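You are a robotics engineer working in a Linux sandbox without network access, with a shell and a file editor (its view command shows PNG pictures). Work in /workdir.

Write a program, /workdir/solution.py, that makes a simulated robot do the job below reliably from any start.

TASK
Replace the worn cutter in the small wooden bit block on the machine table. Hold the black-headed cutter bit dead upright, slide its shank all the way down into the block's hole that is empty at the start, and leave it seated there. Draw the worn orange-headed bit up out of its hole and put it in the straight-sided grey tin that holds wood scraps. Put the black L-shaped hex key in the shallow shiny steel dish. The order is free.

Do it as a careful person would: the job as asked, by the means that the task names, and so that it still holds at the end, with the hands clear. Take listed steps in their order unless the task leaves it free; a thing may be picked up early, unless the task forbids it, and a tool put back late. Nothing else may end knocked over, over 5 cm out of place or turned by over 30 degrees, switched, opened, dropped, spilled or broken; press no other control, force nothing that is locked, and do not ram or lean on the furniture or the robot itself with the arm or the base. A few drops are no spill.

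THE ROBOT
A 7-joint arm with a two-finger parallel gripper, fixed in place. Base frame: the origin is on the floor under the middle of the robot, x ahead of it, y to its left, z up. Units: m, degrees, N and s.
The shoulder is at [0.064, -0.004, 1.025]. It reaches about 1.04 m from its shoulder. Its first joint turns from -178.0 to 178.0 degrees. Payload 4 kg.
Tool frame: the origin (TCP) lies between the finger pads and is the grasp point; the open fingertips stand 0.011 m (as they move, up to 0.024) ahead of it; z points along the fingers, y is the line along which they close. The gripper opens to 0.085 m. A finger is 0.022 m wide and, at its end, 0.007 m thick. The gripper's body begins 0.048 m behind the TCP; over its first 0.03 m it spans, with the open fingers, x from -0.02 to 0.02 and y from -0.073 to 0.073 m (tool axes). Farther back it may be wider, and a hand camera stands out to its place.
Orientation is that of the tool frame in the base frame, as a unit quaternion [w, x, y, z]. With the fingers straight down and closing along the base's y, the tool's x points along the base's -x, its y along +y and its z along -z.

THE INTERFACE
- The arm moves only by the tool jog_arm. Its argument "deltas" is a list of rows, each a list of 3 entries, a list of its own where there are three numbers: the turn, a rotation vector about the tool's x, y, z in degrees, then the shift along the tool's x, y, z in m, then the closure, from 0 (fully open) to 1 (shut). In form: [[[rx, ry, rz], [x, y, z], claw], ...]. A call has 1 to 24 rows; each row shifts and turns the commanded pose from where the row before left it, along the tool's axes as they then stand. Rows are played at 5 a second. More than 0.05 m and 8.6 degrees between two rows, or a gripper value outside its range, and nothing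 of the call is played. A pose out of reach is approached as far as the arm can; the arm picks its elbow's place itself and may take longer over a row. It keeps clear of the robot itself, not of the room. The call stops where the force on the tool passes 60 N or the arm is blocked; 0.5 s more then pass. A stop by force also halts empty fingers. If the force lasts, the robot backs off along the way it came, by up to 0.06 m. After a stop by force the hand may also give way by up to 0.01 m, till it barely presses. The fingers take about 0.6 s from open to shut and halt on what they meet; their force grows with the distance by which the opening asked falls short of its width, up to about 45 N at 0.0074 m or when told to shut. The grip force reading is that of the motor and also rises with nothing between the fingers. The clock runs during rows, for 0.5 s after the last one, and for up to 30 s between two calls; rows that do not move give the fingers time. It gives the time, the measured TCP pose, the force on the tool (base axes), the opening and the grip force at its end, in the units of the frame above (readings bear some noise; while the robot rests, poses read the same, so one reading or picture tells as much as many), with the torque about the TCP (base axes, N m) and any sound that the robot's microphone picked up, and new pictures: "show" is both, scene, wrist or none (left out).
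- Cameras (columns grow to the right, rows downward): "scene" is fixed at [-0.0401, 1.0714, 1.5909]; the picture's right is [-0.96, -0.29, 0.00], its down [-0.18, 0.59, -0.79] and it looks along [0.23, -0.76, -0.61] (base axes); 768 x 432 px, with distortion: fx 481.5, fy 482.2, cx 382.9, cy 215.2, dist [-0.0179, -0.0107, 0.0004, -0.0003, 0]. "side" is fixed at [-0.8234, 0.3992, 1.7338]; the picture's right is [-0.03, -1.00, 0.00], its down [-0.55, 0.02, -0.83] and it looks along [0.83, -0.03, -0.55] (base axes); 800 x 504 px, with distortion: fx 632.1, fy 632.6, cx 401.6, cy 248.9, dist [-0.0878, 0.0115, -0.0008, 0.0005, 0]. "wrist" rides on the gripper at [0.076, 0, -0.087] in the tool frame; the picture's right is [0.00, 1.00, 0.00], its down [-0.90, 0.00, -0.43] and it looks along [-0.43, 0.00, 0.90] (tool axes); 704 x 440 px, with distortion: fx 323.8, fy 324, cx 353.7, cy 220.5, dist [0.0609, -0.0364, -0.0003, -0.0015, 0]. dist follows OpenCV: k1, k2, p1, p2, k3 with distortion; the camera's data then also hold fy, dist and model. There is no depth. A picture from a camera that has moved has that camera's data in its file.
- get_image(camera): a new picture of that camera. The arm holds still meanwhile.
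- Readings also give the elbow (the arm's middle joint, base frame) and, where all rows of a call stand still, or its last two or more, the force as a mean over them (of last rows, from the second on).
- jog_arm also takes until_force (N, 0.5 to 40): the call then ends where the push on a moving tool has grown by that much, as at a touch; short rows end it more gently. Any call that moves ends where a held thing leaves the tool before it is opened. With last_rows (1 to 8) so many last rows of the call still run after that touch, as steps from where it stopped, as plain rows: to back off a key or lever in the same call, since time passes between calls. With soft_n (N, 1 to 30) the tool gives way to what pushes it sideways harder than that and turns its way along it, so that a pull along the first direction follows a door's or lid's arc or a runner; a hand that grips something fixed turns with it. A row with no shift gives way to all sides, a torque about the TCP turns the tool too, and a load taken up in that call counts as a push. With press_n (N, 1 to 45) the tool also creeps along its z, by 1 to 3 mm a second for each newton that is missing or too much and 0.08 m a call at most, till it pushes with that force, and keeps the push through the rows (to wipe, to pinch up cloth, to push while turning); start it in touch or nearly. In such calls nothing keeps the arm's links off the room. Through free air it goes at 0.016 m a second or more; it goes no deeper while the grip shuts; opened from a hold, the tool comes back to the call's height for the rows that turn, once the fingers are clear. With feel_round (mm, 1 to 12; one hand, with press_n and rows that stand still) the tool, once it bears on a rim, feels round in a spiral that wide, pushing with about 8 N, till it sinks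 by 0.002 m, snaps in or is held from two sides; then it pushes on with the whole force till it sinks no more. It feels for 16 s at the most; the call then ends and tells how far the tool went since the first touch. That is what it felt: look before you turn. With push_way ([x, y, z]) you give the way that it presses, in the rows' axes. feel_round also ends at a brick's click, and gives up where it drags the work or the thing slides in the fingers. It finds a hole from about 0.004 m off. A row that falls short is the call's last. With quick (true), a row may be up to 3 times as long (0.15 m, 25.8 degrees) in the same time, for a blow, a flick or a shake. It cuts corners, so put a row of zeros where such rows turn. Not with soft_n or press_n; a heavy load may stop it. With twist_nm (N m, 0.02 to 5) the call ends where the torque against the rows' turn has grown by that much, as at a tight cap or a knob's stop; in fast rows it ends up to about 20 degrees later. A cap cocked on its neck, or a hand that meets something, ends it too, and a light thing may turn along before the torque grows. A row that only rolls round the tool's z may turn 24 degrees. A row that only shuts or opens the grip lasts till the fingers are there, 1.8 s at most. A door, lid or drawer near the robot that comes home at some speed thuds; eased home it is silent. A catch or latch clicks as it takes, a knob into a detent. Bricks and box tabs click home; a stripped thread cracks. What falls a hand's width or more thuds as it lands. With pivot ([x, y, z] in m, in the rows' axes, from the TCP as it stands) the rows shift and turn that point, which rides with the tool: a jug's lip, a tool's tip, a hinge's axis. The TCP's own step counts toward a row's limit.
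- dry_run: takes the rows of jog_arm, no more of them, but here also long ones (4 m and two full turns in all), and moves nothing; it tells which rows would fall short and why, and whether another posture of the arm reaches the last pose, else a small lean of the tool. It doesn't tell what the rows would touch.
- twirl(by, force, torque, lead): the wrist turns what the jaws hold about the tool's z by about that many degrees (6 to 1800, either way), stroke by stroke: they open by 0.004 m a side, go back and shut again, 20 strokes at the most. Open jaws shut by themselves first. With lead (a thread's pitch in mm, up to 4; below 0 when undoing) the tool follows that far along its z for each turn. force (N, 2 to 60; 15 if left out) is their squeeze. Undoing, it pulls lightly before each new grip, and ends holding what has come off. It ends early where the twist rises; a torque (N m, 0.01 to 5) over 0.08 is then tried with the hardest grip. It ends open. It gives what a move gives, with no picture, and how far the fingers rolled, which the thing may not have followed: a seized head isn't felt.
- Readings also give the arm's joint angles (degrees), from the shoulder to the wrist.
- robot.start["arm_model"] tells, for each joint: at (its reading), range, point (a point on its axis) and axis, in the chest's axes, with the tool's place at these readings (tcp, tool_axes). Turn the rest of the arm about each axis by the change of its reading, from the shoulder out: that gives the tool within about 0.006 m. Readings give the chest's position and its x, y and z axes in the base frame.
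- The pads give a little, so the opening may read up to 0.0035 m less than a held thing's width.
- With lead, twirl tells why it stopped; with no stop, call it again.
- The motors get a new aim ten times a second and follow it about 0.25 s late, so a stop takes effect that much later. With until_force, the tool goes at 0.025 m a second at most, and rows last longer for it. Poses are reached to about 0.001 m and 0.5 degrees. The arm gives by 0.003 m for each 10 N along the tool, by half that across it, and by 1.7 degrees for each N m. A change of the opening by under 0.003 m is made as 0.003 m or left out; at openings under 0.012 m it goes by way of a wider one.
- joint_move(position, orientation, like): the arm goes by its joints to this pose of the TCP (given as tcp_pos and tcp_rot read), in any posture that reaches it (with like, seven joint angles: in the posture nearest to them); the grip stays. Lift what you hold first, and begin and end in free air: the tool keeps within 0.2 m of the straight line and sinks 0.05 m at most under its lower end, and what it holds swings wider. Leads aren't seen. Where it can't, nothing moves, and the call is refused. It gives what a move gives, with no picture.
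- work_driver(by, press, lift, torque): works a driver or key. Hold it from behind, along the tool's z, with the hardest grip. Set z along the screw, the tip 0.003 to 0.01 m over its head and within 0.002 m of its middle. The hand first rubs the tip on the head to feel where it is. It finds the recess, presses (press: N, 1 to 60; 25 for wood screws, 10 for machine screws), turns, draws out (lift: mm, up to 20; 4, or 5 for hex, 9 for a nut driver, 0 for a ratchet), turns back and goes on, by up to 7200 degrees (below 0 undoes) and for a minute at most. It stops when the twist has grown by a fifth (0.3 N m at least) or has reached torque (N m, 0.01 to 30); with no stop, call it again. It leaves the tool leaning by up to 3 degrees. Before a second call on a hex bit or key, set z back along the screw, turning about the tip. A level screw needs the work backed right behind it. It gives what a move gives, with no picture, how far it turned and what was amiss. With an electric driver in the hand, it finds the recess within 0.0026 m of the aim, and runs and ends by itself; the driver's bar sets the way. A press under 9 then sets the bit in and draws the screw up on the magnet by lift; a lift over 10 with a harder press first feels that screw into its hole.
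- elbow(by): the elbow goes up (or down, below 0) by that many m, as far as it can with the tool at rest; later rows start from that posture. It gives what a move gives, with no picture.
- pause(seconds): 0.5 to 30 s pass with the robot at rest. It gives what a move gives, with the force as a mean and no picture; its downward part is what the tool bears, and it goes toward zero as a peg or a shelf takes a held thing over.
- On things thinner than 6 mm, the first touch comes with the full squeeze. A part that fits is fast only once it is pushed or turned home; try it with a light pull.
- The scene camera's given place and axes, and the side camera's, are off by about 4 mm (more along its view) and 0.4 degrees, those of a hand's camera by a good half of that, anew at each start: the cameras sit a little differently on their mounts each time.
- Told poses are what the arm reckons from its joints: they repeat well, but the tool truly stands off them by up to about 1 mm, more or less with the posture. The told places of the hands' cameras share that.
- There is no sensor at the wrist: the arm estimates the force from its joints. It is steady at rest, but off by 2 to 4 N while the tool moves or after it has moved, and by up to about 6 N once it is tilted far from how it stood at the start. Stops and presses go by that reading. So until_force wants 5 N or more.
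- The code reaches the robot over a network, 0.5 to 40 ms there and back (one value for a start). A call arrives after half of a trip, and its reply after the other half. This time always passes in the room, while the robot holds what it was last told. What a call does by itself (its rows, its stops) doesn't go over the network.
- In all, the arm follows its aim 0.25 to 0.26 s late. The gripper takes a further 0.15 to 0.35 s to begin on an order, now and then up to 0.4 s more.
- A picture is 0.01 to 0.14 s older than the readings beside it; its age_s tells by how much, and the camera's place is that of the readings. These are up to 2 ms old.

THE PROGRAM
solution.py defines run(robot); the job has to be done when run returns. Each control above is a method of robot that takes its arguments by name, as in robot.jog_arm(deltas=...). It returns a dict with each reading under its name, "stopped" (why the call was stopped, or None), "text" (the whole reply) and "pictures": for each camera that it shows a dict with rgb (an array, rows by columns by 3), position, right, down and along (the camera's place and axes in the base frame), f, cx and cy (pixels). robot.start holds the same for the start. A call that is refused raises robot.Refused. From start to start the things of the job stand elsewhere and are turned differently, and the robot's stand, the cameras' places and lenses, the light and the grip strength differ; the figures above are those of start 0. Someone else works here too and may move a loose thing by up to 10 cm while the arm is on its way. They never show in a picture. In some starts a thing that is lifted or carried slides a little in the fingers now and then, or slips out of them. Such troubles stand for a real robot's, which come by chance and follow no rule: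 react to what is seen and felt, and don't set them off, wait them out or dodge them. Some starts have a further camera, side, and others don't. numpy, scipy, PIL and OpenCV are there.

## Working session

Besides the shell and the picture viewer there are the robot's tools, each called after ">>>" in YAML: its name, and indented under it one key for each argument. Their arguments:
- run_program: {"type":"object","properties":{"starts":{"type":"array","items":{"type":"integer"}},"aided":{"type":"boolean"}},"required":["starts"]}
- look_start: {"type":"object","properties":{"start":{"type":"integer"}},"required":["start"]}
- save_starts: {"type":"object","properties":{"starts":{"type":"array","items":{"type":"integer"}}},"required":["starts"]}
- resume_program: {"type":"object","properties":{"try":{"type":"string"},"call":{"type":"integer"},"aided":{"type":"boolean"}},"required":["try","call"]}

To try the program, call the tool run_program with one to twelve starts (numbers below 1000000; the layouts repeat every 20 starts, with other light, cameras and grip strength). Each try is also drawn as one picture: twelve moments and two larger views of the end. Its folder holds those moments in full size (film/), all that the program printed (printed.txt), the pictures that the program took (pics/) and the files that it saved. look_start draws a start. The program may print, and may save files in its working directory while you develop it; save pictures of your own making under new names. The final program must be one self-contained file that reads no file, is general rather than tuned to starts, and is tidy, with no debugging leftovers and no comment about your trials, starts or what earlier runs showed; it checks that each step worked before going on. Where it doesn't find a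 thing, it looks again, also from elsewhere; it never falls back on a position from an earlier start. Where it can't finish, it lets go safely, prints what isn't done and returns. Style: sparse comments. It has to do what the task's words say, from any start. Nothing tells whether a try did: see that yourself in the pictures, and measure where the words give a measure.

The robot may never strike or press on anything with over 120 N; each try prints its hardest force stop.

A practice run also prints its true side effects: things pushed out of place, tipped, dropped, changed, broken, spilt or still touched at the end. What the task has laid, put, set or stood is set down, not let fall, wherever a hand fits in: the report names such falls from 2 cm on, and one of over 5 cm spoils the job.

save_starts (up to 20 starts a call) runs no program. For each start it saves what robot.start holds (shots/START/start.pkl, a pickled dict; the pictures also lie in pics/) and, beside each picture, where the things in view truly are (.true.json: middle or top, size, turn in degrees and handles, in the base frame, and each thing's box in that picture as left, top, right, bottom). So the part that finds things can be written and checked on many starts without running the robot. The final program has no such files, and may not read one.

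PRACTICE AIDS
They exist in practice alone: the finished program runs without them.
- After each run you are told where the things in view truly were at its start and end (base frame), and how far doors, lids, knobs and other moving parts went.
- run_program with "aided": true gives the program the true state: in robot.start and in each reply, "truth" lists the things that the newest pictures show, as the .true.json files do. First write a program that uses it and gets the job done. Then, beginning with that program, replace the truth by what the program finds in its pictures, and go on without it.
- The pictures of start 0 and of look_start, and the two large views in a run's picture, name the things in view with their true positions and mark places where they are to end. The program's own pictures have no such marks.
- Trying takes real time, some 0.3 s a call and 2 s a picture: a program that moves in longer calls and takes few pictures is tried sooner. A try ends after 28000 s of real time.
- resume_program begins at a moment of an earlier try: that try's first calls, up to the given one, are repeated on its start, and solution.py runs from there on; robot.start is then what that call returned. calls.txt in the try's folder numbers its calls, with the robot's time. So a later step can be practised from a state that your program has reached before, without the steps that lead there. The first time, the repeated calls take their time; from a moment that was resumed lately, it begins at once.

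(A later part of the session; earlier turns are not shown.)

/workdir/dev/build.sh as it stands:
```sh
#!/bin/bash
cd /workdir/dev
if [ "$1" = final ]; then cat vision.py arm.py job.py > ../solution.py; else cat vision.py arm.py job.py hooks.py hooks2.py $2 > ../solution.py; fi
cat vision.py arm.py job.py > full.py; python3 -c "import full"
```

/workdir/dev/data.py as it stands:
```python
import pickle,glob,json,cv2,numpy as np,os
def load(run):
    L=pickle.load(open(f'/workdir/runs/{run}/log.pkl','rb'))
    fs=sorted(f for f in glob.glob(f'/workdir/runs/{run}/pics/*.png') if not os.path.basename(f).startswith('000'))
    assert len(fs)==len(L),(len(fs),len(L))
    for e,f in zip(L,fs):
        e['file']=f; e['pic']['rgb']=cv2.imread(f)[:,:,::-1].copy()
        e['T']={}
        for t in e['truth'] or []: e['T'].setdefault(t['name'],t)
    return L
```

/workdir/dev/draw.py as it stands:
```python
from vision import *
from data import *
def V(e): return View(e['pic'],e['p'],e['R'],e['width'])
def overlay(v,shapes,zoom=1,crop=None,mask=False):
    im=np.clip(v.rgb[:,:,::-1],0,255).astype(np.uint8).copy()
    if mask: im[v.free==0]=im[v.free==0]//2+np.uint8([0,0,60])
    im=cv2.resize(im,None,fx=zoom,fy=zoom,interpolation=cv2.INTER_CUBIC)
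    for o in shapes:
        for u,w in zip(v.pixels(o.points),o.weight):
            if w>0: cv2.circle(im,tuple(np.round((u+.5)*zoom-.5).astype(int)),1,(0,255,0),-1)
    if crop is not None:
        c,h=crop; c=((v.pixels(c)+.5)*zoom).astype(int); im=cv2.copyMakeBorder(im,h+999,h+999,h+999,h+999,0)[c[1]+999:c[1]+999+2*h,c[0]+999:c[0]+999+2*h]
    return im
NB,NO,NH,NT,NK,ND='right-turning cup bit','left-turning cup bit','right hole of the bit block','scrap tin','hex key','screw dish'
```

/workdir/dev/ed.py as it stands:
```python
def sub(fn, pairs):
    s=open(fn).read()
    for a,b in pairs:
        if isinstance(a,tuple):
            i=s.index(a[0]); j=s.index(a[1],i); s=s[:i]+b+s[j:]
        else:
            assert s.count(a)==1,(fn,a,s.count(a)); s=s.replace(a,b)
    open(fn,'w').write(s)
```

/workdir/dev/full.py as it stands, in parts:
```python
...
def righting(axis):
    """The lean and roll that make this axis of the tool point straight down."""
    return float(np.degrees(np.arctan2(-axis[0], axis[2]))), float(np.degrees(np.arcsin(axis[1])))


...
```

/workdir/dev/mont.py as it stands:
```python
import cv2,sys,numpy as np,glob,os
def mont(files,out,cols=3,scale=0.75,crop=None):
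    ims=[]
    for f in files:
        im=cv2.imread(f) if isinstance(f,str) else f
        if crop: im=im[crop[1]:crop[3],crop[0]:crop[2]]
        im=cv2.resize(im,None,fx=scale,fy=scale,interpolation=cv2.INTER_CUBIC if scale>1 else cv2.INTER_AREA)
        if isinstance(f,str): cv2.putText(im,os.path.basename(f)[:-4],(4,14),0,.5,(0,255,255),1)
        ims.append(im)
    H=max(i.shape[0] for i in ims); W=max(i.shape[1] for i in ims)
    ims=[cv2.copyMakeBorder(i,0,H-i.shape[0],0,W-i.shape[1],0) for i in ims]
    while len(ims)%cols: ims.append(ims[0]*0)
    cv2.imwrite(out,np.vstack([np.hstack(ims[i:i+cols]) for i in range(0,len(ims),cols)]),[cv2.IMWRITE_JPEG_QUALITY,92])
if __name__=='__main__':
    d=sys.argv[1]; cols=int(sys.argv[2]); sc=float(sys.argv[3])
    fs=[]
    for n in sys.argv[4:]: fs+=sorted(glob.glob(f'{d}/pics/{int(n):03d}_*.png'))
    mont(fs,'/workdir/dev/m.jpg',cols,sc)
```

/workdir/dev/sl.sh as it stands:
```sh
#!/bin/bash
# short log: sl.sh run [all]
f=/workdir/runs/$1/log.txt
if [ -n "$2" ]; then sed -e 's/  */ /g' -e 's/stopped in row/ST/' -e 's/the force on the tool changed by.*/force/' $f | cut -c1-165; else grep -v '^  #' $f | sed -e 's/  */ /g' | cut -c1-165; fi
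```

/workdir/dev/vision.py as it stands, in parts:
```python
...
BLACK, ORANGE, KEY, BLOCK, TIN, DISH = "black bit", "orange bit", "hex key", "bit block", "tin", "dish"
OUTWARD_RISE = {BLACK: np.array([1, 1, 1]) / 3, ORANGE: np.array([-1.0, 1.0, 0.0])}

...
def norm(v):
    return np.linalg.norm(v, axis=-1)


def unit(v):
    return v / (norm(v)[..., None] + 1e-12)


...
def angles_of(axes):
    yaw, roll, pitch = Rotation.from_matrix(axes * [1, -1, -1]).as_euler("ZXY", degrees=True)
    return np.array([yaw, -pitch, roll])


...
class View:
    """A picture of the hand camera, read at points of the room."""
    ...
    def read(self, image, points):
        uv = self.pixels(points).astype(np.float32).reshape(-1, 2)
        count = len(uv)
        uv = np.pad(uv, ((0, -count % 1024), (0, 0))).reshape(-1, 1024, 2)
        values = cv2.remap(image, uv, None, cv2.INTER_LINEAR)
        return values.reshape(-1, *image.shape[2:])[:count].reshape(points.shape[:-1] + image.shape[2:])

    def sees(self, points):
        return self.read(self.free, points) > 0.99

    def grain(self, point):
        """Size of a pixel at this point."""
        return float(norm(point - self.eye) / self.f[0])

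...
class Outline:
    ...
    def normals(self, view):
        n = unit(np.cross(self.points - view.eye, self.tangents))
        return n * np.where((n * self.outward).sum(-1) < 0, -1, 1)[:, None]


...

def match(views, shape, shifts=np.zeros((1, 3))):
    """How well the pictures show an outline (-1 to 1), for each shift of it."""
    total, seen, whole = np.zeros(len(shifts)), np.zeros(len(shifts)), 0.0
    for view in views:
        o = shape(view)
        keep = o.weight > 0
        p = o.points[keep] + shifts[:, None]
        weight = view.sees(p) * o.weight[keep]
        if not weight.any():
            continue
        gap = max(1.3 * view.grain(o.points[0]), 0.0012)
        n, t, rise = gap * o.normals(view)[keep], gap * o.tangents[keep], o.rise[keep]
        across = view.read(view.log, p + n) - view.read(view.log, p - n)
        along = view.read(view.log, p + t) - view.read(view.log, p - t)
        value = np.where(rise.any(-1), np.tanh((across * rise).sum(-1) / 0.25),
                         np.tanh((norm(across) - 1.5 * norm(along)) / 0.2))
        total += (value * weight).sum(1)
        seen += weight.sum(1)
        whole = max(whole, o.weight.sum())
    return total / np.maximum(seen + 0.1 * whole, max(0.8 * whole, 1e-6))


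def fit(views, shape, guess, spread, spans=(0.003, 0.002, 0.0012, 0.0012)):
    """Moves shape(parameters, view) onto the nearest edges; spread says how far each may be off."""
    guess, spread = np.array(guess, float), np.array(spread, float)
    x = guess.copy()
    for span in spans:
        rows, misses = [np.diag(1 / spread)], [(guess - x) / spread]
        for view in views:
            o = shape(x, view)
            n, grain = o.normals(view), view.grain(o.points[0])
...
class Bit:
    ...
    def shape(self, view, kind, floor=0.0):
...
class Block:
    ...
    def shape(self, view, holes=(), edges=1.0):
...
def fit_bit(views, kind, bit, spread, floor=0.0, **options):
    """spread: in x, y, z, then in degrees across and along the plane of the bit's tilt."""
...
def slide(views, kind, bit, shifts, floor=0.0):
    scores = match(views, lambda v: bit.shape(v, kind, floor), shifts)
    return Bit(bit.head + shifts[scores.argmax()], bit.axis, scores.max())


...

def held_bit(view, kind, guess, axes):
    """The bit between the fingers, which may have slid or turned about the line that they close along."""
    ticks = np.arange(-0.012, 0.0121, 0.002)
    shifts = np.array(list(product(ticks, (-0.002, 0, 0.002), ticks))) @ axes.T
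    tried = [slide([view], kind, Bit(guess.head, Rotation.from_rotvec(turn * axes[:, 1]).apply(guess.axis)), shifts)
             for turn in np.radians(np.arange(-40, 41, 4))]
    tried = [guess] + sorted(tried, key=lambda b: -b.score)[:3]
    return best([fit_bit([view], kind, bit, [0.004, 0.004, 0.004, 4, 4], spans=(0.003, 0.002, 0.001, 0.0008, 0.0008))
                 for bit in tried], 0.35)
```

```bash
cd /workdir/dev; ./sl.sh 011_start9 all | awk '/new_bit_done \(\)/{f=1} f' | sed 's/ F \[.*\]//; s/<g//g' | head -125
```

```text
new_bit_done () -> False 0.1s
 #50 t72 J [0.1891 0.2842 1.079 ] [65.6 12.1 0.1] w 0.0428 j [ 37 -9 -23 109 -5 67 7] 
 #51 look[15] look<look_around<locate<pick<seat_new_bit
find (black bit) -> Bit[0.2049 0.3155 0.9482] h-173 t0.0 s0.71 0.2s
choose (70,0,0) -> 7 0.5s
 #52 t75 1 [0.1892 0.2845 1.079 ] [65.6 12. 0.2] w 0.0852 j [ 38 -8 -23 109 -5 67 7] 
 #53 t77 J [0.2053 0.3151 1.0795] [70. 0.2 0.1] w 0.0852 j [62 5 -3 95 0 80 5] 
 #54 t79 6 [0.2046 0.3154 0.9926] [70. -0.2 0.1] w 0.0852 j [ 61 9 -4 107 1 64 4] 
 #55 look[16] look<confirm<pick<seat_new_bit
 truth right-turning cup bit [0.24, 0.32, 0.911] 85.0 76
TROUBLE in confirm the black bit isn't where it was
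 #56 t80 6 [0.2045 0.3155 1.0804] [70. -0.1 0.1] w 0.0852 j [61 5 -5 94 0 80 4] 
 #57 t82 J [0.1862 0.434 1.0794] [73.9 12. -0.1] w 0.0852 j [75 11 1 90 0 68 0] 
 #58 look[17] look<look_around<locate<new_bit_done
find (bit block) -> Block[0.1967 0.4686 0.927 ] y-45.0 s0.77 0.1s
new_bit_done () -> False 0.1s
 #59 t84 J [0.1896 0.2818 1.079 ] [65.4 12.2 -0.1] w 0.0852 j [ 37 -9 -23 109 -5 67 7] 
 #60 look[18] look<look_around<locate<pick<seat_new_bit
find (black bit) -> Bit[0.2615 0.3234 0.9161] h-176 t75.5 s0.74 2.8s
 #61 t89 J [0.1169 0.3159 1.0988] [65.5 12.1 -0.1] w 0.0852 j [ 70 -7 -11 104 2 71 -16] 
 #62 look[19] look<look_around<locate<pick<seat_new_bit
find (black bit) -> Bit[0.2614 0.3227 0.9162] h-177 t75.6 s0.67 3.8s
choose (2.9207,0,0) -> 0 0.0s
 #63 t96 J [0.2618 0.3229 1.0799] [ 2.9 -0.2 0.1] w 0.0852 j [ 53 10 -5 89 1 81 -56] 
 #64 t98 6 [0.2612 0.3223 0.965 ] [ 3. 0.3 -0. ] w 0.0852 j [ 54 15 -6 105 2 60 -57] 
 #65 look[20] look<confirm<pick<seat_new_bit
confirm (black bit) -> Bit[0.2614 0.322 0.9151] h-179 t76.4 s0.71 0.1s
 #66 t99 1 [0.2612 0.3223 0.965 ] [ 3. 0.3 -0. ] w 0.0524 j [ 54 15 -6 105 2 60 -57] 
 #67 t100 2 [0.262 0.3223 0.9654] [ 0.9 -0.2 0. ] w 0.0524 j [ 53 15 -5 105 1 60 -58] 
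 #68 t102 8F [0.2609 0.3219 0.9344] [ 0.5 -0.3 0. ] w 0.0524 j [ 54 17 -5 108 2 55 -59] 
 #69 t103 5F [0.2607 0.3217 0.9257] [ 0.5 -0.3 -0.1] w 0.0524 j [ 54 18 -5 109 2 53 -59] 
 #70 t105 1 [0.261 0.3218 0.926 ] [ 0.5 -0.3 0. ] w 0.0324 j [ 54 18 -5 109 2 53 -59] 
 #71 t107 6 [0.2613 0.3222 0.9381] [ 0.5 -0.3 0. ] w 0.0324 j [ 54 17 -5 108 2 55 -59] 
pick (black bit) -> None 6.8s
 #72 t109 6 [0.2614 0.3224 0.9809] [ 0.5 -0.3 0. ] w 0.0324 j [ 53 14 -6 103 1 63 -59] 
 #73 t113 20 [0.309 0.3401 0.9965] [129.9 -0.2 -0.2] w 0.0324 j [ 32 21 -30 94 11 68 66] 
 #74 t116 13 [0.3089 0.3405 0.9958] [130.3 76.1 0.2] w 0.0324 j [-14 53 -46 103 -40 68 131] 
 #75 look[21] look<aim<seat_new_bit
 truth right-turning cup bit [0.304, 0.349, 0.972] -173.0 4
measure_bit () -> Bit[0.2993 0.3536 0.9868] h130 t40.5 s0.56 0.3s
 in tool [-4.9 1.2 17.8] [35.6 0.1] tip [-33.3 1.3 57.5]
TROUBLE in aim the black bit sits askew in the fingers
 #76 t120 13 [0.3085 0.3403 0.9963] [130.5 -0.1 -0. ] w 0.0324 j [ 34 20 -28 94 10 68 66] 
 #77 t123 13 [0.3097 0.3383 1.016 ] [55. -0.2 0.2] w 0.0324 j [ 43 18 -14 91 4 72 -2] 
 #78 t125 7F [0.31 0.3385 0.9822] [55. -0.2 0.2] w 0.0324 j [ 43 20 -14 95 5 66 -3] 
 #79 t129 16F [0.3095 0.3385 0.9515] [55. -0.2 0.2] w 0.0324 j [ 44 22 -13 99 5 60 -4] 
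 #80 t130 1 [0.3095 0.3386 0.9516] [54.5 -0.2 0.2] w 0.0432 j [ 44 22 -13 99 5 60 -4] 
 #81 t132 7 [0.3095 0.3383 0.9817] [54.5 -0.2 0.2] w 0.0432 j [ 43 20 -14 96 5 66 -4] 
set_down (0.9662) -> None 0.0s
put_aside () -> None 0.2s
 #82 t133 6 [0.3089 0.3379 1.0797] [54.5 -0.2 0.2] w 0.0432 j [ 43 16 -14 82 4 83 -2] 
 #83 t135 J [0.1864 0.4336 1.0786] [73.7 12.2 0. ] w 0.0432 j [75 11 2 90 0 67 0] 
 #84 look[22] look<look_around<locate<new_bit_done
 truth right-turning cup bit [0.291, 0.313, 0.911] 135.0 76
find (bit block) -> Block[0.1967 0.4687 0.9271] y-45.0 s0.76 0.1s
new_bit_done () -> False 0.1s
 #85 t138 J [0.2862 0.3043 1.0788] [53.3 11.8 0.2] w 0.0432 j [ 35 2 -18 100 0 66 0] 
 #86 look[23] look<look_around<locate<pick<seat_new_bit
find (black bit) -> Bit[0.3038 0.3309 0.9162] h-126 t75.0 s0.72 3.0s
 #87 t143 J [0.2216 0.3523 1.0993] [53.4 11.8 0.1] w 0.0432 j [ 43 3 -25 95 4 71 -16] 
 #88 look[24] look<look_around<locate<pick<seat_new_bit
find (black bit) -> Bit[0.3034 0.3311 0.9152] h-126 t75.0 s0.77 4.9s
choose (54.0474,0,0) -> 0 0.0s
 #89 t149 1 [0.222 0.3521 1.0992] [53.3 11.8 0.2] w 0.0852 j [ 43 3 -25 95 4 71 -16] 
 #90 t151 J [0.3034 0.3311 1.0799] [53.7 0.1 0.2] w 0.0852 j [51 14 -3 84 0 82 0] 
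 #91 t153 6 [0.3038 0.3304 0.9637] [54.3 -0. -0.3] w 0.0852 j [ 51 19 -4 100 2 62 -1] 
 #92 look[25] look<confirm<pick<seat_new_bit
confirm (black bit) -> Bit[0.3033 0.3295 0.9133] h-126 t75.7 s0.86 0.1s
 #93 t154 1 [0.3038 0.3304 0.9638] [54.3 -0. -0.3] w 0.0524 j [ 51 19 -4 100 2 62 -1] 
 #94 t155 2 [0.3038 0.3306 0.9649] [54.3 -0.3 0.2] w 0.0524 j [51 19 -4 99 1 62 0] 
 #95 t156 2 [0.3026 0.3285 0.9635] [54.8 0.4 -0.1] w 0.0524 j [ 51 18 -4 101 1 61 0] 
 #96 t157 2 [0.3038 0.3294 0.9639] [54.3 -0.3 0.2] w 0.0524 j [ 50 19 -4 100 1 62 0] 
 #97 t159 8F [0.3041 0.3299 0.9328] [54.3 -0.3 0.2] w 0.0524 j [ 50 21 -4 103 2 56 0] 
 #98 t160 5F [0.3029 0.3294 0.9244] [54.3 -0.3 0.2] w 0.0524 j [ 50 22 -4 104 2 55 -1] 
 #99 t162 1 [0.3029 0.3294 0.9245] [54.3 -0.3 0.2] w 0.032 j [ 50 22 -4 104 2 55 -1] 
 #100 t164 6 [0.3029 0.3295 0.9366] [54.3 -0.3 0.2] w 0.032 j [ 50 21 -4 103 2 57 -1] 
pick (black bit) -> None 8.1s
 #101 t165 6 [0.303 0.3295 0.9818] [54.3 -0.3 0.2] w 0.032 j [50 18 -4 98 1 65 0] 
 #102 t168 13 [0.3086 0.3394 0.9961] [129.8 -0.2 -0.5] w 0.032 j [ 41 19 -17 94 6 68 70] 
 #103 t172 13 [0.3092 0.34 0.9966] [130.1 75.2 0.6] w 0.032 j [ -6 47 -31 104 -48 75 138] 
 #104 look[26] look<aim<seat_new_bit
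 truth right-turning cup bit [0.304, 0.346, 0.973] -175.0 1
measure_bit () -> Bit[0.3029 0.3506 0.9909] h-77 t0.7 s0.67 0.3s
 in tool [-2.4 2. 13.2] [75.8 0.2] tip [-49.7 2.2 25.1]
find (bit block) -> Block[0.1963 0.4711 0.9298] y-44.8 s0.51 0.1s
 #105 t174 10 [0.2223 0.4413 0.9998] [130.2 76.2 0.1] w 0.032 j [ 6 46 -37 112 -62 60 143] 
 #106 look[27] look<aim<seat_new_bit
 truth right-turning cup bit [0.217, 0.448, 0.977] -175.0 0
measure_bit () -> Bit[0.2115 0.4566 0.9851] h130 t35.7 s0.65 0.3s
 in tool [-9.8 1.6 21.6] [40.6 0.2] tip [-41.5 1.8 58.7]
 #107 t176 5 [0.2224 0.4415 1.0174] [130.2 76.2 0.1] w 0.032 j [ 5 44 -38 111 -62 61 140] 
 #108 t179 13 [0.2227 0.4418 1.0181] [130.2 0. -0.1] w 0.032 j [ 59 24 -16 82 7 75 54] 
 #109 t182 8 [0.2862 0.3321 1.0201] [119.9 -0.2 0.1] w 0.032 j [ 46 15 -12 94 4 71 61] 
 #110 t184 9 [0.2875 0.3328 1.0198] [119.9 40.4 0.1] w 0.032 j [ 17 15 -11 110 -42 65 114] 
 #111 look[28] look<aim<seat_new_bit
 truth right-turning cup bit [0.291, 0.327, 0.996] -180.0 35
measure_bit () -> Bit[0.2851 0.3402 1.0085] h-60 t35.4 s0.78 0.2s
 in tool [-1.5 1.7 13.5] [75.8 0.2] tip [-48.8 1.8 25.5]
find (bit block) -> Block[0.1972 0.4701 0.9281] y-45.0 s0.65 0.0s
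 #112 t186 9 [0.2361 0.4194 0.9977] [120. 76. 0.3] w 0.032 j [ 10 39 -22 122 -76 66 155] 
 #113 look[29] look<aim<seat_new_bit
 truth right-turning cup bit [0.232, 0.426, 0.975] 175.0 0
measure_bit () -> Bit[0.2289 0.4346 0.9841] h119 t28.3 s0.65 0.2s
 in tool [-9.2 1.5 19.6] [47.7 0.9] tip [-45.2 2.3 52.4]
 #114 t188 5 [0.2362 0.4197 1.0144] [120.2 76. 0.3] w 0.032 j [ 9 36 -23 121 -76 66 152] 
 #115 t191 13 [0.2359 0.42 1.015 ] [119.9 0.1 0.1] w 0.032 j [69 22 3 86 -1 73 54] 
 #116 t193 7 [0.2986 0.3359 1.0149] [125.1 -0.1 0.1] w 0.032 j [57 16 4 94 -1 71 72] 
 #117 t196 9 [0.2986 0.3361 1.0154] [124.9 47.8 0.8] w 0.032 j [ 24 21 3 107 -49 75 127] 
 #118 look[30] look<aim<seat_new_bit
 truth right-turning cup bit [0.301, 0.333, 0.991] -176.0 28
measure_bit () -> Bit[0.295 0.3443 1.0051] h-56 t28.1 s0.73 0.2s
 in tool [-1.7 1.9 13.5] [75.9 0.2] tip [-49.1 2. 25.3]
find (bit block) -> Block[0.1974 0.4699 0.9285] y-45.0 s0.74 0.0s
 #119 t198 9 [0.2306 0.4177 0.997 ] [125.2 76. 0.2] w 0.032 j [ 21 38 -7 118 -75 76 155] 
 #120 look[31] look<aim<seat_new_bit
 truth right-turning cup bit [0.226, 0.425, 0.974] -180.0 0
measure_bit () -> Bit[0.2248 0.4291 0.9912] h20 t0.2 s0.61 0.2s
 in tool [-2.5 1.9 13.7] [76. 0.4] tip [-49.9 2.2 25.5]
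 #121 t199 2 [0.2305 0.4177 1.0011] [125.1 75.9 0.1] w 0.032 j [ 21 37 -7 118 -75 77 154] 
 #122 t203 13 [0.2301 0.4182 1.0012] [124.9 -0.3 0.4] w 0.032 j [71 22 4 88 -2 71 59] 
 #123 t204 7 [0.3099 0.339 1.0008] [129.9 0.4 -0.2] w 0.032 j [59 18 7 94 -3 68 79] 
 #124 t208 13 [0.3104 0.3389 1.0011] [130.3 76. 0.1] w 0.032 j [ 12 42 -2 104 -60 91 149] 
 #125 look[32] look<aim<seat_new_bit
 truth right-turning cup bit [0.305, 0.345, 0.978] -174.0 0
measure_bit () -> Bit[0.3063 0.3468 1.002 ] h143 t0.8 s0.74 0.2s
```

```bash
cd /workdir/dev; python3 - <<'E'
from draw import *
from mont import mont
L=load('011_start9')
mont([L[i]['file'] for i in (21,26,27,31)],'m.jpg',2,1.0)
E
```

```text
(no output)
```

View /workdir/dev/m.jpg

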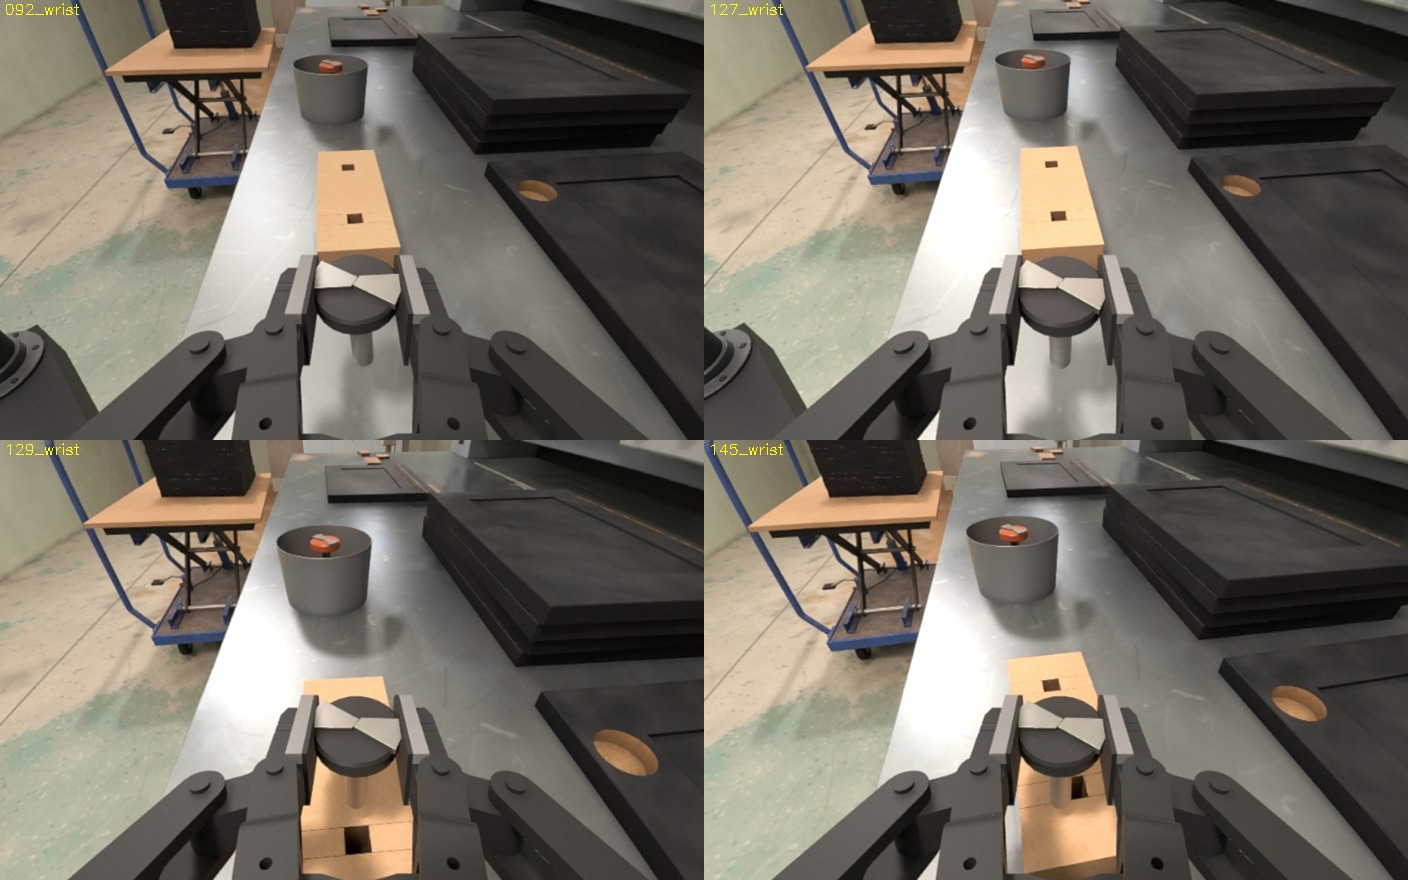

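```bash
cd /workdir/dev; ./sl.sh 011_start9 all | awk '/look\[32\]/{f=1} f' | sed 's/ F \[.*\]//; s/<g//g' | grep -B3 -A0 "out of reach" | cut -c1-130 | head -16;  ./sl.sh 011_start9 | awk '/TROUBLE in aim the black bit can.t/{f=1} f' | grep -v "^find\|^choose\|new_bit_done\|^pick\|set_down" | cut -c1-110 | head -60
```

```text
 #308 t519 6 [0.2157 0.417 1.0032] [69.8 55.3 -0.3] w 0.032 j [ 91 3 23 145 6 -23 -5] 
 #309 t520 6 [0.2153 0.4181 1.003 ] [70. 56. -0.] w 0.032 j [ 65 4 -4 145 1 -25 0] 
 #310 t521 6 [0.2158 0.4181 1.0029] [70.4 56.8 0.1] w 0.032 j [ 31 7 -40 145 -5 -27 8] 
TROUBLE in aim a pose is out of reach
--
 #347 t588 6 [0.2161 0.4174 1.0026] [70.2 57.2 -0.2] w 0.032 j [ 8 14 -69 145 -25 -32 30] 
 #348 t589 6 [0.2165 0.4183 1.0035] [70.1 57.6 -0.1] w 0.032 j [ 3 25 -84 145 -42 -41 49] 
 #349 t590 6 [0.2172 0.4205 1.0055] [70.2 58.1 -0.1] w 0.032 j [ 3 26 -84 145 -42 -42 49] 
TROUBLE in aim a pose is out of reach
--
 #402 t690 6 [0.2172 0.4199 1.0084] [70. 57.4 -0.3] w 0.032 j [ 45 5 -25 145 -3 -27 4] 
 #403 t691 6 [0.217 0.4198 1.0084] [70. 57.9 -0.1] w 0.032 j [ 27 7 -45 145 -8 -28 11] 
 #404 t692 6 [0.2173 0.4205 1.0088] [70. 58.4 -0.5] w 0.032 j [ 11 12 -65 145 -21 -32 25] 
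TROUBLE in aim a pose is out of reach
TROUBLE in aim the black bit can't be lined up with the hole
put_aside () -> None 0.2s
 truth right-turning cup bit [0.311, 0.345, 0.911] 137.0 76
confirm (black bit) -> Bit[0.3229 0.3623 0.9135] h-125 t75.7 s0.86 0.0s
 truth right-turning cup bit [0.304, 0.346, 0.973] -175.0 1
measure_bit () -> Bit[0.3028 0.3507 0.9911] h-101 t0.6 s0.68 0.2s
 in tool [-2.7 2.1 13.1] [76.2 -0.2] tip [-50.1 1.9 24.8]
 truth right-turning cup bit [0.218, 0.448, 0.977] -175.0 0
measure_bit () -> Bit[0.2133 0.4564 0.985 ] h130 t34.9 s0.69 0.2s
 in tool [-10.7 1.8 21.3] [41.2 -0.1] tip [-42.9 1.6 58. ]
 truth right-turning cup bit [0.29, 0.328, 0.997] -180.0 35
measure_bit () -> Bit[0.2841 0.3407 1.0087] h-60 t34.7 s0.78 0.2s
 in tool [-2.3 1.8 13.6] [76.1 -0.3] tip [-49.6 1.6 25.3]
 truth right-turning cup bit [0.233, 0.427, 0.974] 175.0 0
measure_bit () -> Bit[0.2287 0.4368 0.9818] h120 t40.8 s0.64 0.2s
 in tool [-11.3 1.4 22.2] [35.1 -0.4] tip [-39.3 1. 62.1]
 truth right-turning cup bit [0.212, 0.411, 0.996] 132.0 41
measure_bit () -> Bit[0.2179 0.425 0.9988] h-108 t4.1 s0.71 0.2s
 in tool [-7.3 0.3 19.7] [39.2 -0.3] tip [-38.1 0.1 57.5]
TROUBLE in aim the black bit sits askew in the fingers
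put_aside () -> None 0.1s
 truth right-turning cup bit [0.304, 0.33, 0.911] 136.0 76
key_done () -> False 0.1s
confirm (hex key) -> Key[0.438 0.3228 0.901 ] y202 s0.91 0.0s
TROUBLE in pick stopped in row 5: the held thing left the tool; the commanded pose is now the measured one
key_done () -> False 0.1s
confirm (hex key) -> Key[0.4373 0.3238 0.9013] y201 s0.91 0.0s
plan_into (Round[0.5102 0.1329 0.9317] s0.66) -> ([0.5227 0.1182 0. ],(10,0,0),0.9298,0.9279) 0.1s
 truth hex key [0.514, 0.132, 0.954] 10.0 0
stow (dish) -> None 0.2s
 truth hex key [0.514, 0.129, 0.906] 9.0 0
key_done () -> True 0.2s
 refused it found no way there; nothing moved
worn_bit_done () -> True 0.1s
confirm (black bit) -> Bit[0.3163 0.3465 0.9133] h-125 t75.8 s0.86 0.1s
 truth right-turning cup bit [0.304, 0.346, 0.973] -175.0 1
measure_bit () -> Bit[0.3032 0.3507 0.9909] h-105 t0.9 s0.69 0.3s
 in tool [-1.9 1.9 12.6] [76.2 -0.1] tip [-49.3 1.8 24.3]
 truth right-turning cup bit [0.217, 0.448, 0.976] -175.0 1
measure_bit () -> Bit[0.2123 0.4561 0.9851] h129 t30.4 s0.70 0.3s
 in tool [-9.7 1.5 20.2] [45.6 -0. ] tip [-44.6 1.5 54.3]
 truth right-turning cup bit [0.299, 0.334, 0.994] -177.0 30
measure_bit () -> Bit[0.2934 0.3463 1.0069] h-55 t30.3 s0.73 0.2s
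 in tool [-1.7 2. 12.9] [76.3 -0.1] tip [-49.1 1.8 24.5]
 truth right-turning cup bit [0.235, 0.429, 0.974] 179.0 1
measure_bit () -> Bit[0.2302 0.4392 0.982 ] h125 t40.5 s0.60 0.3s
 in tool [-10.3 1.7 21.5] [35.4 -0.2] tip [-38.6 1.5 61.2]
 truth right-turning cup bit [0.212, 0.411, 0.996] 132.0 41
measure_bit () -> Bit[0.2176 0.4248 0.9978] h91 t0.6 s0.72 0.2s
 in tool [-7.3 0.7 20.1] [34.8 -0.5] tip [-35.1 0.3 60.2]
TROUBLE in aim the black bit sits askew in the fingers
put_aside () -> None 0.2s
 truth right-turning cup bit [0.301, 0.325, 0.911] 136.0 76
confirm (black bit) -> Bit[0.3129 0.3419 0.9132] h-125 t75.8 s0.86 0.1s
 truth right-turning cup bit [0.305, 0.346, 0.973] -174.0 1
measure_bit () -> Bit[0.3038 0.3506 0.9908] h-20 t0.5 s0.68 0.3s
 in tool [-2.7 2.1 12.8] [76.5 -0.1] tip [-50.1 2. 24.2]
 truth right-turning cup bit [0.217, 0.447, 0.977] -174.0 0
measure_bit () -> Bit[0.2116 0.4562 0.9853] h130 t34.8 s0.67 0.3s
 in tool [-10.6 1.7 21.5] [41.5 0.1] tip [-42.9 1.8 58.1]
```

```bash
cd /workdir/dev; python3 - <<'E'
from ed import sub
s=open('vision.py').read()
i=s.index("def held_bit(")
s=s[:i]+'''def held_bit(view, kind, guess, axes):
    """The bit between the fingers, which may have slid or turned about the line that they close along."""
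    def evidence(bit):  # a pose that hides the shank explains less of the picture
        o = bit.shape(view, kind)
        return bit.score * (o.weight * view.sees(o.points)).sum() * (0.5 + 0.5 * bit.axis @ guess.axis)

    ticks = np.arange(-0.012, 0.0121, 0.002)
    shifts = np.array(list(product(ticks, (-0.002, 0, 0.002), ticks))) @ axes.T
    tried = [slide([view], kind, Bit(guess.head, Rotation.from_rotvec(turn * axes[:, 1]).apply(guess.axis)), shifts)
             for turn in np.radians(np.arange(-48, 49, 4))]
    fitted = [fit_bit([view], kind, bit, [0.004, 0.004, 0.004, 4, 4], spans=(0.003, 0.002, 0.001, 0.0008, 0.0008))
              for bit in [guess] + sorted(tried, key=evidence)[-4:]]
    return max((bit for bit in fitted if bit.score > 0.35), key=evidence, default=None)
'''
open('vision.py','w').write(s)
E
./build.sh dev; cat > t9.py <<'E'
from full import *
from data import *
import sys
NB='right-turning cup bit'
np.set_printoptions(precision=1,suppress=True,linewidth=200)
for run in sys.argv[1:]:
    out=[]
    for n,e in enumerate(load(run)):
        if not e['tag'].startswith('aim'): continue
        v=View(e['pic'],e['p'],e['R'],e['width']); R=e['R']; t=e['T'].get(NB)
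        lean=angles_of(R)[1]; L=76 if lean>20 else 0
        g=Bit(e['p']+R@np.array([0,0,.010]),R@np.array([-np.sin(np.radians(L)),0,np.cos(np.radians(L))]))
        b=held_bit(v,BLACK,g,R)
        out.append(f"{n}:{lean:.0f}>"+('None' if not b else f"{righting(b.axis@R)[0]:.0f} t{b.tilt:.0f}/{t and t['tilt']} s{b.score:.2f}"))
    print(run,' | '.join(out))
E
python3 t9.py 011_start9 011_start1 011_start2 011_start12
```

```text
011_start9 
011_start1 
011_start2 
011_start12 
```

```bash
cd /workdir/dev; sed -i "s/e\['tag'\].startswith('aim')/e['tag'].startswith('look<aim')/" t9.py; python3 t9.py 011_start9 011_start1 011_start2 011_start12; ./sl.sh 011_start2 all | awk '/pick \(black/{f=1} f' | sed 's/<g//g; s/ j \[[^]]*\]//' | head -48
```

```text
011_start9 21:76>92 t15/4 s0.42 | 26:75>76 t1/1 s0.67 | 27:76>76 t1/0 s0.62 | 28:40>76 t35/35 s0.78 | 29:76>76 t0/0 s0.54 | 30:48>76 t28/28 s0.73 | 31:76>76 t0/0 s0.61 | 32:76>75 t1/0 s0.74 | 33:75>76 t1/1 s0.55 | 38:76>76 t1/1 s0.69 | 39:76>76 t0/0 s0.61 | 40:41>76 t35/35 s0.79 | 41:76>76 t0/0 s0.47 | 42:35>76 t41/41 s0.69 | 57:76>76 t1/1 s0.69 | 58:76>76 t1/1 s0.61 | 59:46>76 t30/30 s0.73 | 60:76>76 t0/1 s0.51 | 61:35>76 t40/41 s0.69 | 66:76>76 t0/1 s0.68 | 67:76>76 t1/0 s0.63 | 68:41>76 t35/35 s0.76 | 69:76>76 t0/0 s0.49 | 70:41>76 t36/36 s0.76 | 71:77>80 t3/0 s0.49 | 72:-0>-4 t4/76 s0.40 | 77:76>76 t0/0 s0.67 | 78:76>76 t1/0 s0.60 | 79:0>-2 t2/76 s0.41 | 87:76>77 t1/1 s0.65 | 88:76>77 t1/0 s0.62 | 89:41>76 t35/35 s0.78 | 90:76>77 t0/0 s0.49 | 91:35>76 t42/42 s0.70 | 96:76>76 t1/0 s0.67 | 97:76>76 t1/0 s0.62 | 98:47>76 t29/29 s0.80 | 99:76>77 t0/0 s0.59 | 100:77>76 t1/1 s0.74 | 101:76>76 t1/0 s0.57 | 102:41>76 t35/35 s0.78 | 103:76>76 t0/0 s0.50 | 108:76>76 t1/1 s0.69 | 109:76>76 t1/0 s0.62 | 110:43>76 t33/33 s0.79 |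 111:77>76 t0/0 s0.54 | 112:47>76 t29/29 s0.76 | 113:76>76 t0/0 s0.54 | 114:45>76 t31/31 s0.76 | 115:76>76 t0/0 s0.55
011_start1 17:-0>-34 t34/0 s0.54 | 18:-0>-28 t28/0 s0.62
011_start2 26:0>-1 t2/2 s0.63 | 27:-1>-25 t25/1 s0.58 | 28:-1>-1 t1/1 s0.63 | 29:-1>-26 t25/1 s0.57
011_start12 17:-0>-0 t3/3 s0.55 | 18:-0>-1 t0/1 s0.66
pick (black bit) -> None 0.7s
 #78 t124 6 [0.4484 0.2383 1.0036] [30.3 0.3 0.1] w 0.0325 F [-0.5, -0.9, -0.8] 
 #79 t126 5 [0.5036 0.2181 1.0088] [25. 0.2 0.1] w 0.0325 F [0.9, 0.4, -1.8] 
 #80 look[26] look<aim<seat_new_bit
 truth right-turning cup bit [0.503, 0.217, 0.977] 122.0 2
measure_bit () -> Bit[0.4987 0.2162 0.992 ] h-24 t2.0 s0.61 0.3s
 in tool [-5.3 -0.3 16.7] [-1.1 1.6] tip [-4.4 1. 65.5]
find (bit block) -> Block[0.5203 0.2664 0.9332] y-89.7 s0.85 0.0s
 #81 t127 2 [0.5148 0.2231 1.0147] [25.1 -0.9 1.7] w 0.0325 F [0.3, 1.1, -2.1] 
 #82 look[27] look<aim<seat_new_bit
 truth right-turning cup bit [0.513, 0.223, 0.982] 122.0 1
measure_bit () -> Bit[0.5113 0.2224 1.0013] h176 t0.3 s0.66 0.2s
 in tool [-3.3 -0.4 13.5] [-0.6 1.6] tip [-2.7 0.9 62.3]
aim () -> ([0.511 0.2224 0.9525],[0.5208 0.2262 0.9334]) 0.8s
 #83 t129 5 [0.5244 0.2272 1.0079] [25.1 -0.8 1.2] w 0.0325 F [0.7, 1.4, -1.9] 
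 #84 t130 3F [0.5245 0.2271 1.0041] [25.1 -0.8 1.2] w 0.0325 F [1.2, 1.6, -2.0] 
 #85 t131 2F [0.5247 0.227 1.0025] [25.1 -0.8 1.2] w 0.0325 F [1.3, 1.4, -2.2] 
 #86 t132 3F [0.5238 0.2278 0.9983] [25.1 -0.8 1.2] w 0.0325 F [0.5, -0.2, -2.1] 
 #87 t134 6F [0.5253 0.2275 0.9912] [25.1 -0.7 1.2] w 0.0325 F [0.9, 0.5, 1.3] 
 #88 t135 14F [0.5251 0.2273 0.9912] [25.1 -0.8 1.2] w 0.0325 F [0.3, 0.0, 0.5] ST 4: force
 #89 t136 14F [0.525 0.2272 0.9912] [25.1 -0.8 1.2] w 0.0325 F [-0.1, 0.3, 0.4] ST 5: force
 #90 t138 14F [0.5249 0.2271 0.9912] [25.1 -0.8 1.2] w 0.0325 F [-0.1, 0.7, 0.6] ST 6: force
push_in ([0.511 0.2224 0.9525]) -> False 0.0s
 #91 t140 7 [0.5244 0.2266 1.0147] [25.1 -0.8 1.2] w 0.0325 F [0.3, 0.8, -1.6] 
 #92 t141 2 [0.506 0.2186 1.0134] [25.1 -0.5 1.9] w 0.0325 F [0.4, 1.0, -1.1] 
 #93 look[28] look<aim<seat_new_bit
 truth right-turning cup bit [0.504, 0.218, 0.981] 122.0 1
measure_bit () -> Bit[0.5032 0.2182 1.0019] h119 t0.5 s0.63 0.2s
 in tool [-2.6 -0.5 11.5] [-0.5 1.4] tip [-2.2 0.7 60.3]
find (bit block) -> Block[0.5207 0.2664 0.9336] y-89.7 s0.85 0.0s
 #94 t142 2 [0.5129 0.2228 1.0101] [25.1 -0.8 1.2] w 0.0325 F [-0.7, 0.8, -1.6] 
 #95 look[29] look<aim<seat_new_bit
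 truth right-turning cup bit [0.511, 0.222, 0.978] 122.0 1
measure_bit () -> Bit[0.5124 0.2231 1.0017] h-138 t0.7 s0.61 0.3s
 in tool [-0.2 -0.3 8.4] [-0.1 1.4] tip [-0.1 0.9 57.2]
aim () -> ([0.5119 0.2227 0.9529],[0.521 0.2264 0.9336]) 0.8s
 #96 t144 5 [0.5215 0.226 1.0028] [25.1 0.2 1.6] w 0.0325 F [0.6, 1.7, -1.3] 
 #97 t145 3F [0.5217 0.226 0.9995] [25.1 0.2 1.6] w 0.0325 F [0.5, 1.7, -1.0] 
 #98 t146 2F [0.5215 0.2259 0.997 ] [25.1 0.2 1.6] w 0.0325 F [0.9, 1.6, -1.1] 
 #99 t148 3F [0.521 0.2252 0.9938] [25.1 0.2 1.6] w 0.0325 F [0.2, 1.7, -1.6] 
 #100 t149 6F [0.5208 0.2262 0.986 ] [25.1 0.2 1.6] w 0.0325 F [0.3, 1.3, -1.6] 
 #101 t153 14F [0.5214 0.2259 0.9653] [25.1 0.1 1.6] w 0.0325 F [-0.2, 1.2, -0.3] ST 14: force
push_in ([0.5119 0.2227 0.9529]) -> True 0.0s
 #102 t154 1 [0.5215 0.2259 0.9653] [25.1 0.1 1.6] w 0.0441 F [0.1, 1.2, -0.3] 
 #103 t156 8 [0.5213 0.2259 1.0106] [25.1 0.2 1.6] w 0.0441 F [1.3, 0.7, -0.8] 
seat_new_bit () -> None 2.4s
 #104 t157 5 [0.5211 0.2259 1.0801] [25.1 0.2 1.6] w 0.0441 F [0.6, 0.9, -1.6] 
 #105 t159 J [0.4896 0.2484 1.0794] [30. 12. 0.1] w 0.0441 F [2.2, 2.0, 0.2] 
```

```bash
cd /workdir/dev; cat > t10.py <<'E'
from draw import *
from mont import mont
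import sys
ims=[]
for run,n,L0 in (('011_start1',18,0),('011_start2',27,0),('011_start2',29,0),('011_start9',21,76)):
    e=load(run)[n]; v=V(e); R=e['R']
    g=Bit(e['p']+R@np.array([0,0,.010]),R@np.array([-np.sin(np.radians(L0)),0,np.cos(np.radians(L0))]))
    b=fit_bit([v],BLACK,g,[.004,.004,.004,4,4],spans=(0.003, 0.002, 0.001, 0.0008, 0.0008)); c=held_bit(v,BLACK,g,R)
    for q in (b,c):
        print(run,n,np.round((q.head-e['p'])@R*1000,1),round(q.tilt,1),round(q.score,2))
        ims.append(overlay(v,[q.shape(v,BLACK)],2.5,(g.head+.012*g.axis,170),mask=True))
mont(ims[::2]+ims[1::2],'m.jpg',4,1)
E
python3 t10.py
```

```text
011_start1 18 [ 1.  -1.3  9. ] 0.3 0.66
011_start1 18 [-5.2 -1.4 27.3] 27.8 0.62
011_start2 27 [-0.4 -0.4  8.5] 0.9 0.6
011_start2 27 [-4.7 -0.1 22.3] 24.5 0.58
011_start2 29 [-0.1 -0.3  8.3] 0.8 0.61
011_start2 29 [-4.9 -0.1 22.9] 24.9 0.57
011_start9 21 [3.6 1.3 8.3] 0.8 0.38
011_start9 21 [16.3  1.9 -7. ] 15.4 0.42
```

View /workdir/dev/m.jpg

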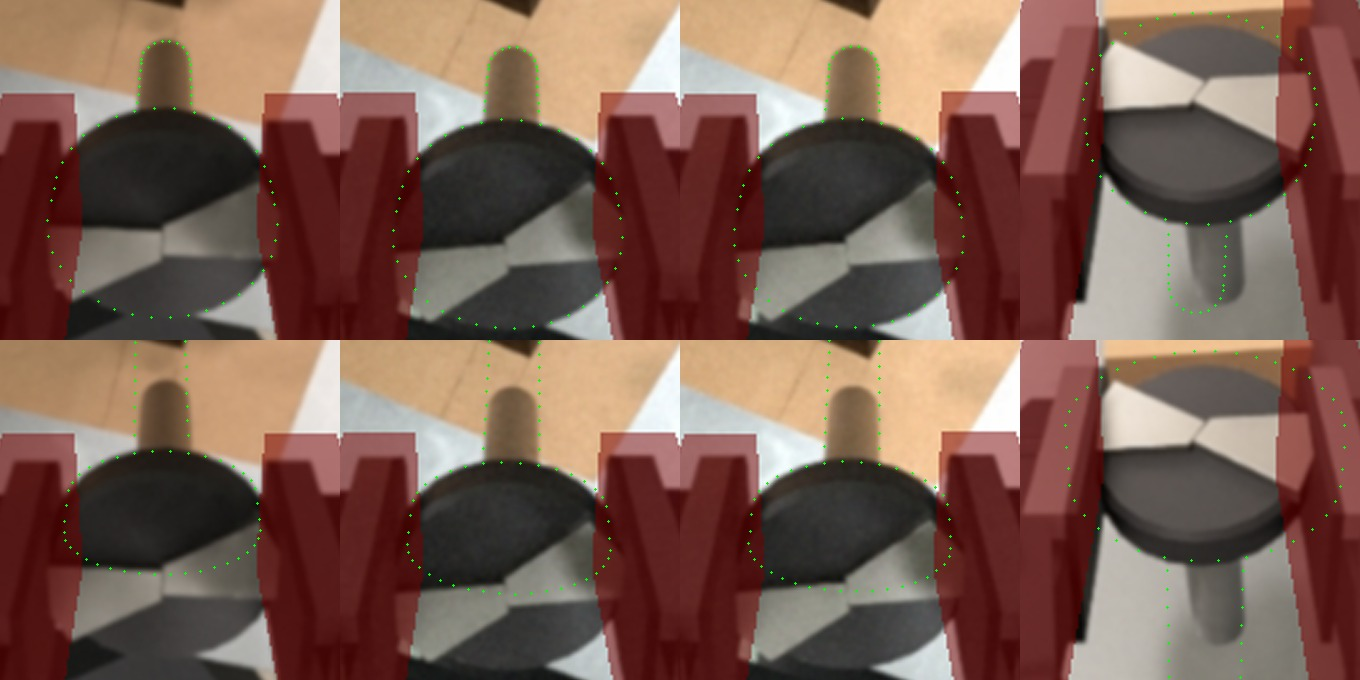

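```bash
cd /workdir/dev; python3 - <<'E'
from ed import sub
sub('vision.py',[
(("def match(","def fit("),'''def support(view, o, shifts=np.zeros((1, 3))):
    """For each shift of an outline: how much of it the picture bears out, and how much is in sight."""
    keep = o.weight > 0
    p = o.points[keep] + shifts[:, None]
    weight = view.sees(p) * o.weight[keep] if keep.any() else np.zeros((len(shifts), 0))
    if not weight.any():
        return np.zeros((2, len(shifts)))
    gap = max(1.3 * view.grain(o.points[0]), 0.0012)
    n, t, rise = gap * o.normals(view)[keep], gap * o.tangents[keep], o.rise[keep]
    across = view.read(view.log, p + n) - view.read(view.log, p - n)
    along = view.read(view.log, p + t) - view.read(view.log, p - t)
    value = np.where(rise.any(-1), np.tanh((across * rise).sum(-1) / 0.25),
                     np.tanh((norm(across) - 1.5 * norm(along)) / 0.2))
    return np.array([(value * weight).sum(1), weight.sum(1)])


def match(views, shape, shifts=np.zeros((1, 3))):
    """How well the pictures show an outline (-1 to 1), for each shift of it."""
    outlines = [shape(view) for view in views]
    total, seen = sum(support(view, o, shifts) for view, o in zip(views, outlines))
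    whole = max(o.weight.sum() for o in outlines)
    return total / np.maximum(seen + 0.1 * whole, max(0.8 * whole, 1e-6))


''')])
s=open('vision.py').read()
i=s.index("def held_bit(")
s=s[:i]+'''def held_bit(view, kind, guess, axes):
    """The bit between the fingers, which may have slid or turned about the line that they close along."""
    def evidence(bit, shifts=np.zeros((1, 3))):
        total, seen = support(view, bit.shape(view, kind), shifts)
        moved = norm(bit.head + shifts - guess.head) / 0.005
        return total - 0.25 * seen - moved ** 2 - (norm(bit.axis - guess.axis) / 0.3) ** 2

    ticks = np.arange(-0.012, 0.0121, 0.0015)
    shifts, tried = np.array(list(product(ticks, (-0.0015, 0, 0.0015), ticks))) @ axes.T, []
    for roll, turn in product((-2.5, 0, 2.5), range(-48, 49, 4)):
        axis = Rotation.from_rotvec(np.radians(turn) * axes[:, 1]).apply(unit(guess.axis + np.radians(roll) * axes[:, 1]))
        values = evidence(Bit(guess.head, axis), shifts)
        tried.append(Bit(guess.head + shifts[values.argmax()], axis, values.max()))
    fitted = [fit_bit([view], kind, bit, [0.002, 0.002, 0.002, 3, 3], spans=FINE)
              for bit in [guess] + sorted(tried, key=lambda bit: bit.score)[-5:]]
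    return max((bit for bit in fitted if bit.score > 0.35), key=lambda bit: evidence(bit)[0], default=None)
'''
s=s.replace("OUTWARD_RISE = {","FINE = (0.002, 0.0015, 0.001, 0.0008, 0.0008)  # how far a fit looks for edges, round by round\nOUTWARD_RISE = {")
open('vision.py','w').write(s)
E
./build.sh dev; cat > t9.py <<'E'
from full import *
from data import *
import sys,time
NB='right-turning cup bit'
np.set_printoptions(precision=1,suppress=True,linewidth=200)
rng=np.random.default_rng(0); N=bad=0
for run in sys.argv[1:]:
    for n,e in enumerate(load(run)):
        if not e['tag'].startswith('look<aim') or (run=='011_start9' and n>45): continue
        v=View(e['pic'],e['p'],e['R'],e['width']); R=e['R']; t=e['T'].get(NB)
        lean=angles_of(R)[1]; L=76 if lean>20 else 0; out=[];ok=True
        for k in range(3):
            d=rng.uniform(-1,1,3)*(k>0); l=np.radians(L+20*d[2])
            g=Bit(e['p']+R@np.array([d[0]*.006,0,.010+d[1]*.006]),R@np.array([-np.sin(l),0,np.cos(l)]))
            t0=time.time(); b=held_bit(v,BLACK,g,R); N+=1
            if not b or abs(b.tilt-t['tilt'])>3: ok=False; bad+=1
            out.append('None' if not b else f"{(b.head-e['p'])@R*1000} {righting(b.axis@R)[0]:.0f} t{b.tilt:.0f}/{t and t['tilt']} s{b.score:.2f}")
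        if not ok or n%4==1: print('ok ' if ok else 'BAD',run,n,' | '.join(out))
print(N,bad,time.time()-t0)
E
python3 t9.py 011_start9 011_start1 011_start2 011_start12 011_start10 011_start13 010_start6 010_start9
```

```text
ok  011_start9 21 [3.4 1.9 8.8] 75 t4/4 s0.67 | [-2.3  1.8 14.2] 76 t4/4 s0.61 | [2.9 1.9 9.2] 75 t4/4 s0.67
ok  011_start9 29 [-2.2  1.9 12.9] 76 t0/0 s0.54 | [-2.4  1.9 13.1] 76 t0/0 s0.55 | [-2.4  1.9 13.1] 76 t0/0 s0.55
ok  011_start9 33 [-2.4  2.1 12.7] 76 t1/1 s0.55 | [-2.5  2.1 12.9] 76 t1/1 s0.55 | [-0.7  2.2 10.8] 79 t4/1 s0.51
BAD 011_start9 41 [-1.6  1.9 11.5] 79 t4/0 s0.48 | [-7.5  1.6 18.3] 67 t9/0 s0.56 | [-1.2  2.  11. ] 79 t4/0 s0.47
ok  011_start1 17 [ 0.1 -0.8 10.6] -0 t0/0 s0.61 | [-1.5 -0.9 13.5] -0 t0/0 s0.67 | [ 0.  -0.9 10.8] -0 t0/0 s0.61
ok  011_start2 29 [-0.4 -0.3  8.7] -0 t1/1 s0.61 | [-0.4 -0.3  8.8] -0 t1/1 s0.61 | [-0.8 -0.2  9.3] -0 t1/1 s0.63
ok  011_start12 17 [-0.8  3.6  8.6] -0 t3/3 s0.55 | [-1.3  3.5  9.5] -0 t3/3 s0.54 | [-3.2  3.3 12.6] -1 t3/3 s0.52
ok  011_start10 17 [-0.7  0.5 11.5] -0 t1/1 s0.78 | [-1.1  0.5 12.1] -1 t1/1 s0.78 | [-0.7  0.5 11.5] -0 t1/1 s0.78
ok  011_start13 17 [ 0.8 -2.2  9.7] -0 t1/1 s0.71 | [ 0.2 -2.1 10.7] -1 t1/1 s0.71 | [ 0.8 -2.2  9.8] -0 t1/1 s0.71
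ok  010_start6 17 [-0.1 -1.4 10.9] -0 t1/1 s0.71 | [ 0.6 -1.5  9.6] 0 t1/1 s0.70 | [-0.5 -1.4 11.5] -0 t1/1 s0.71
90 3 1.4415395259857178
```

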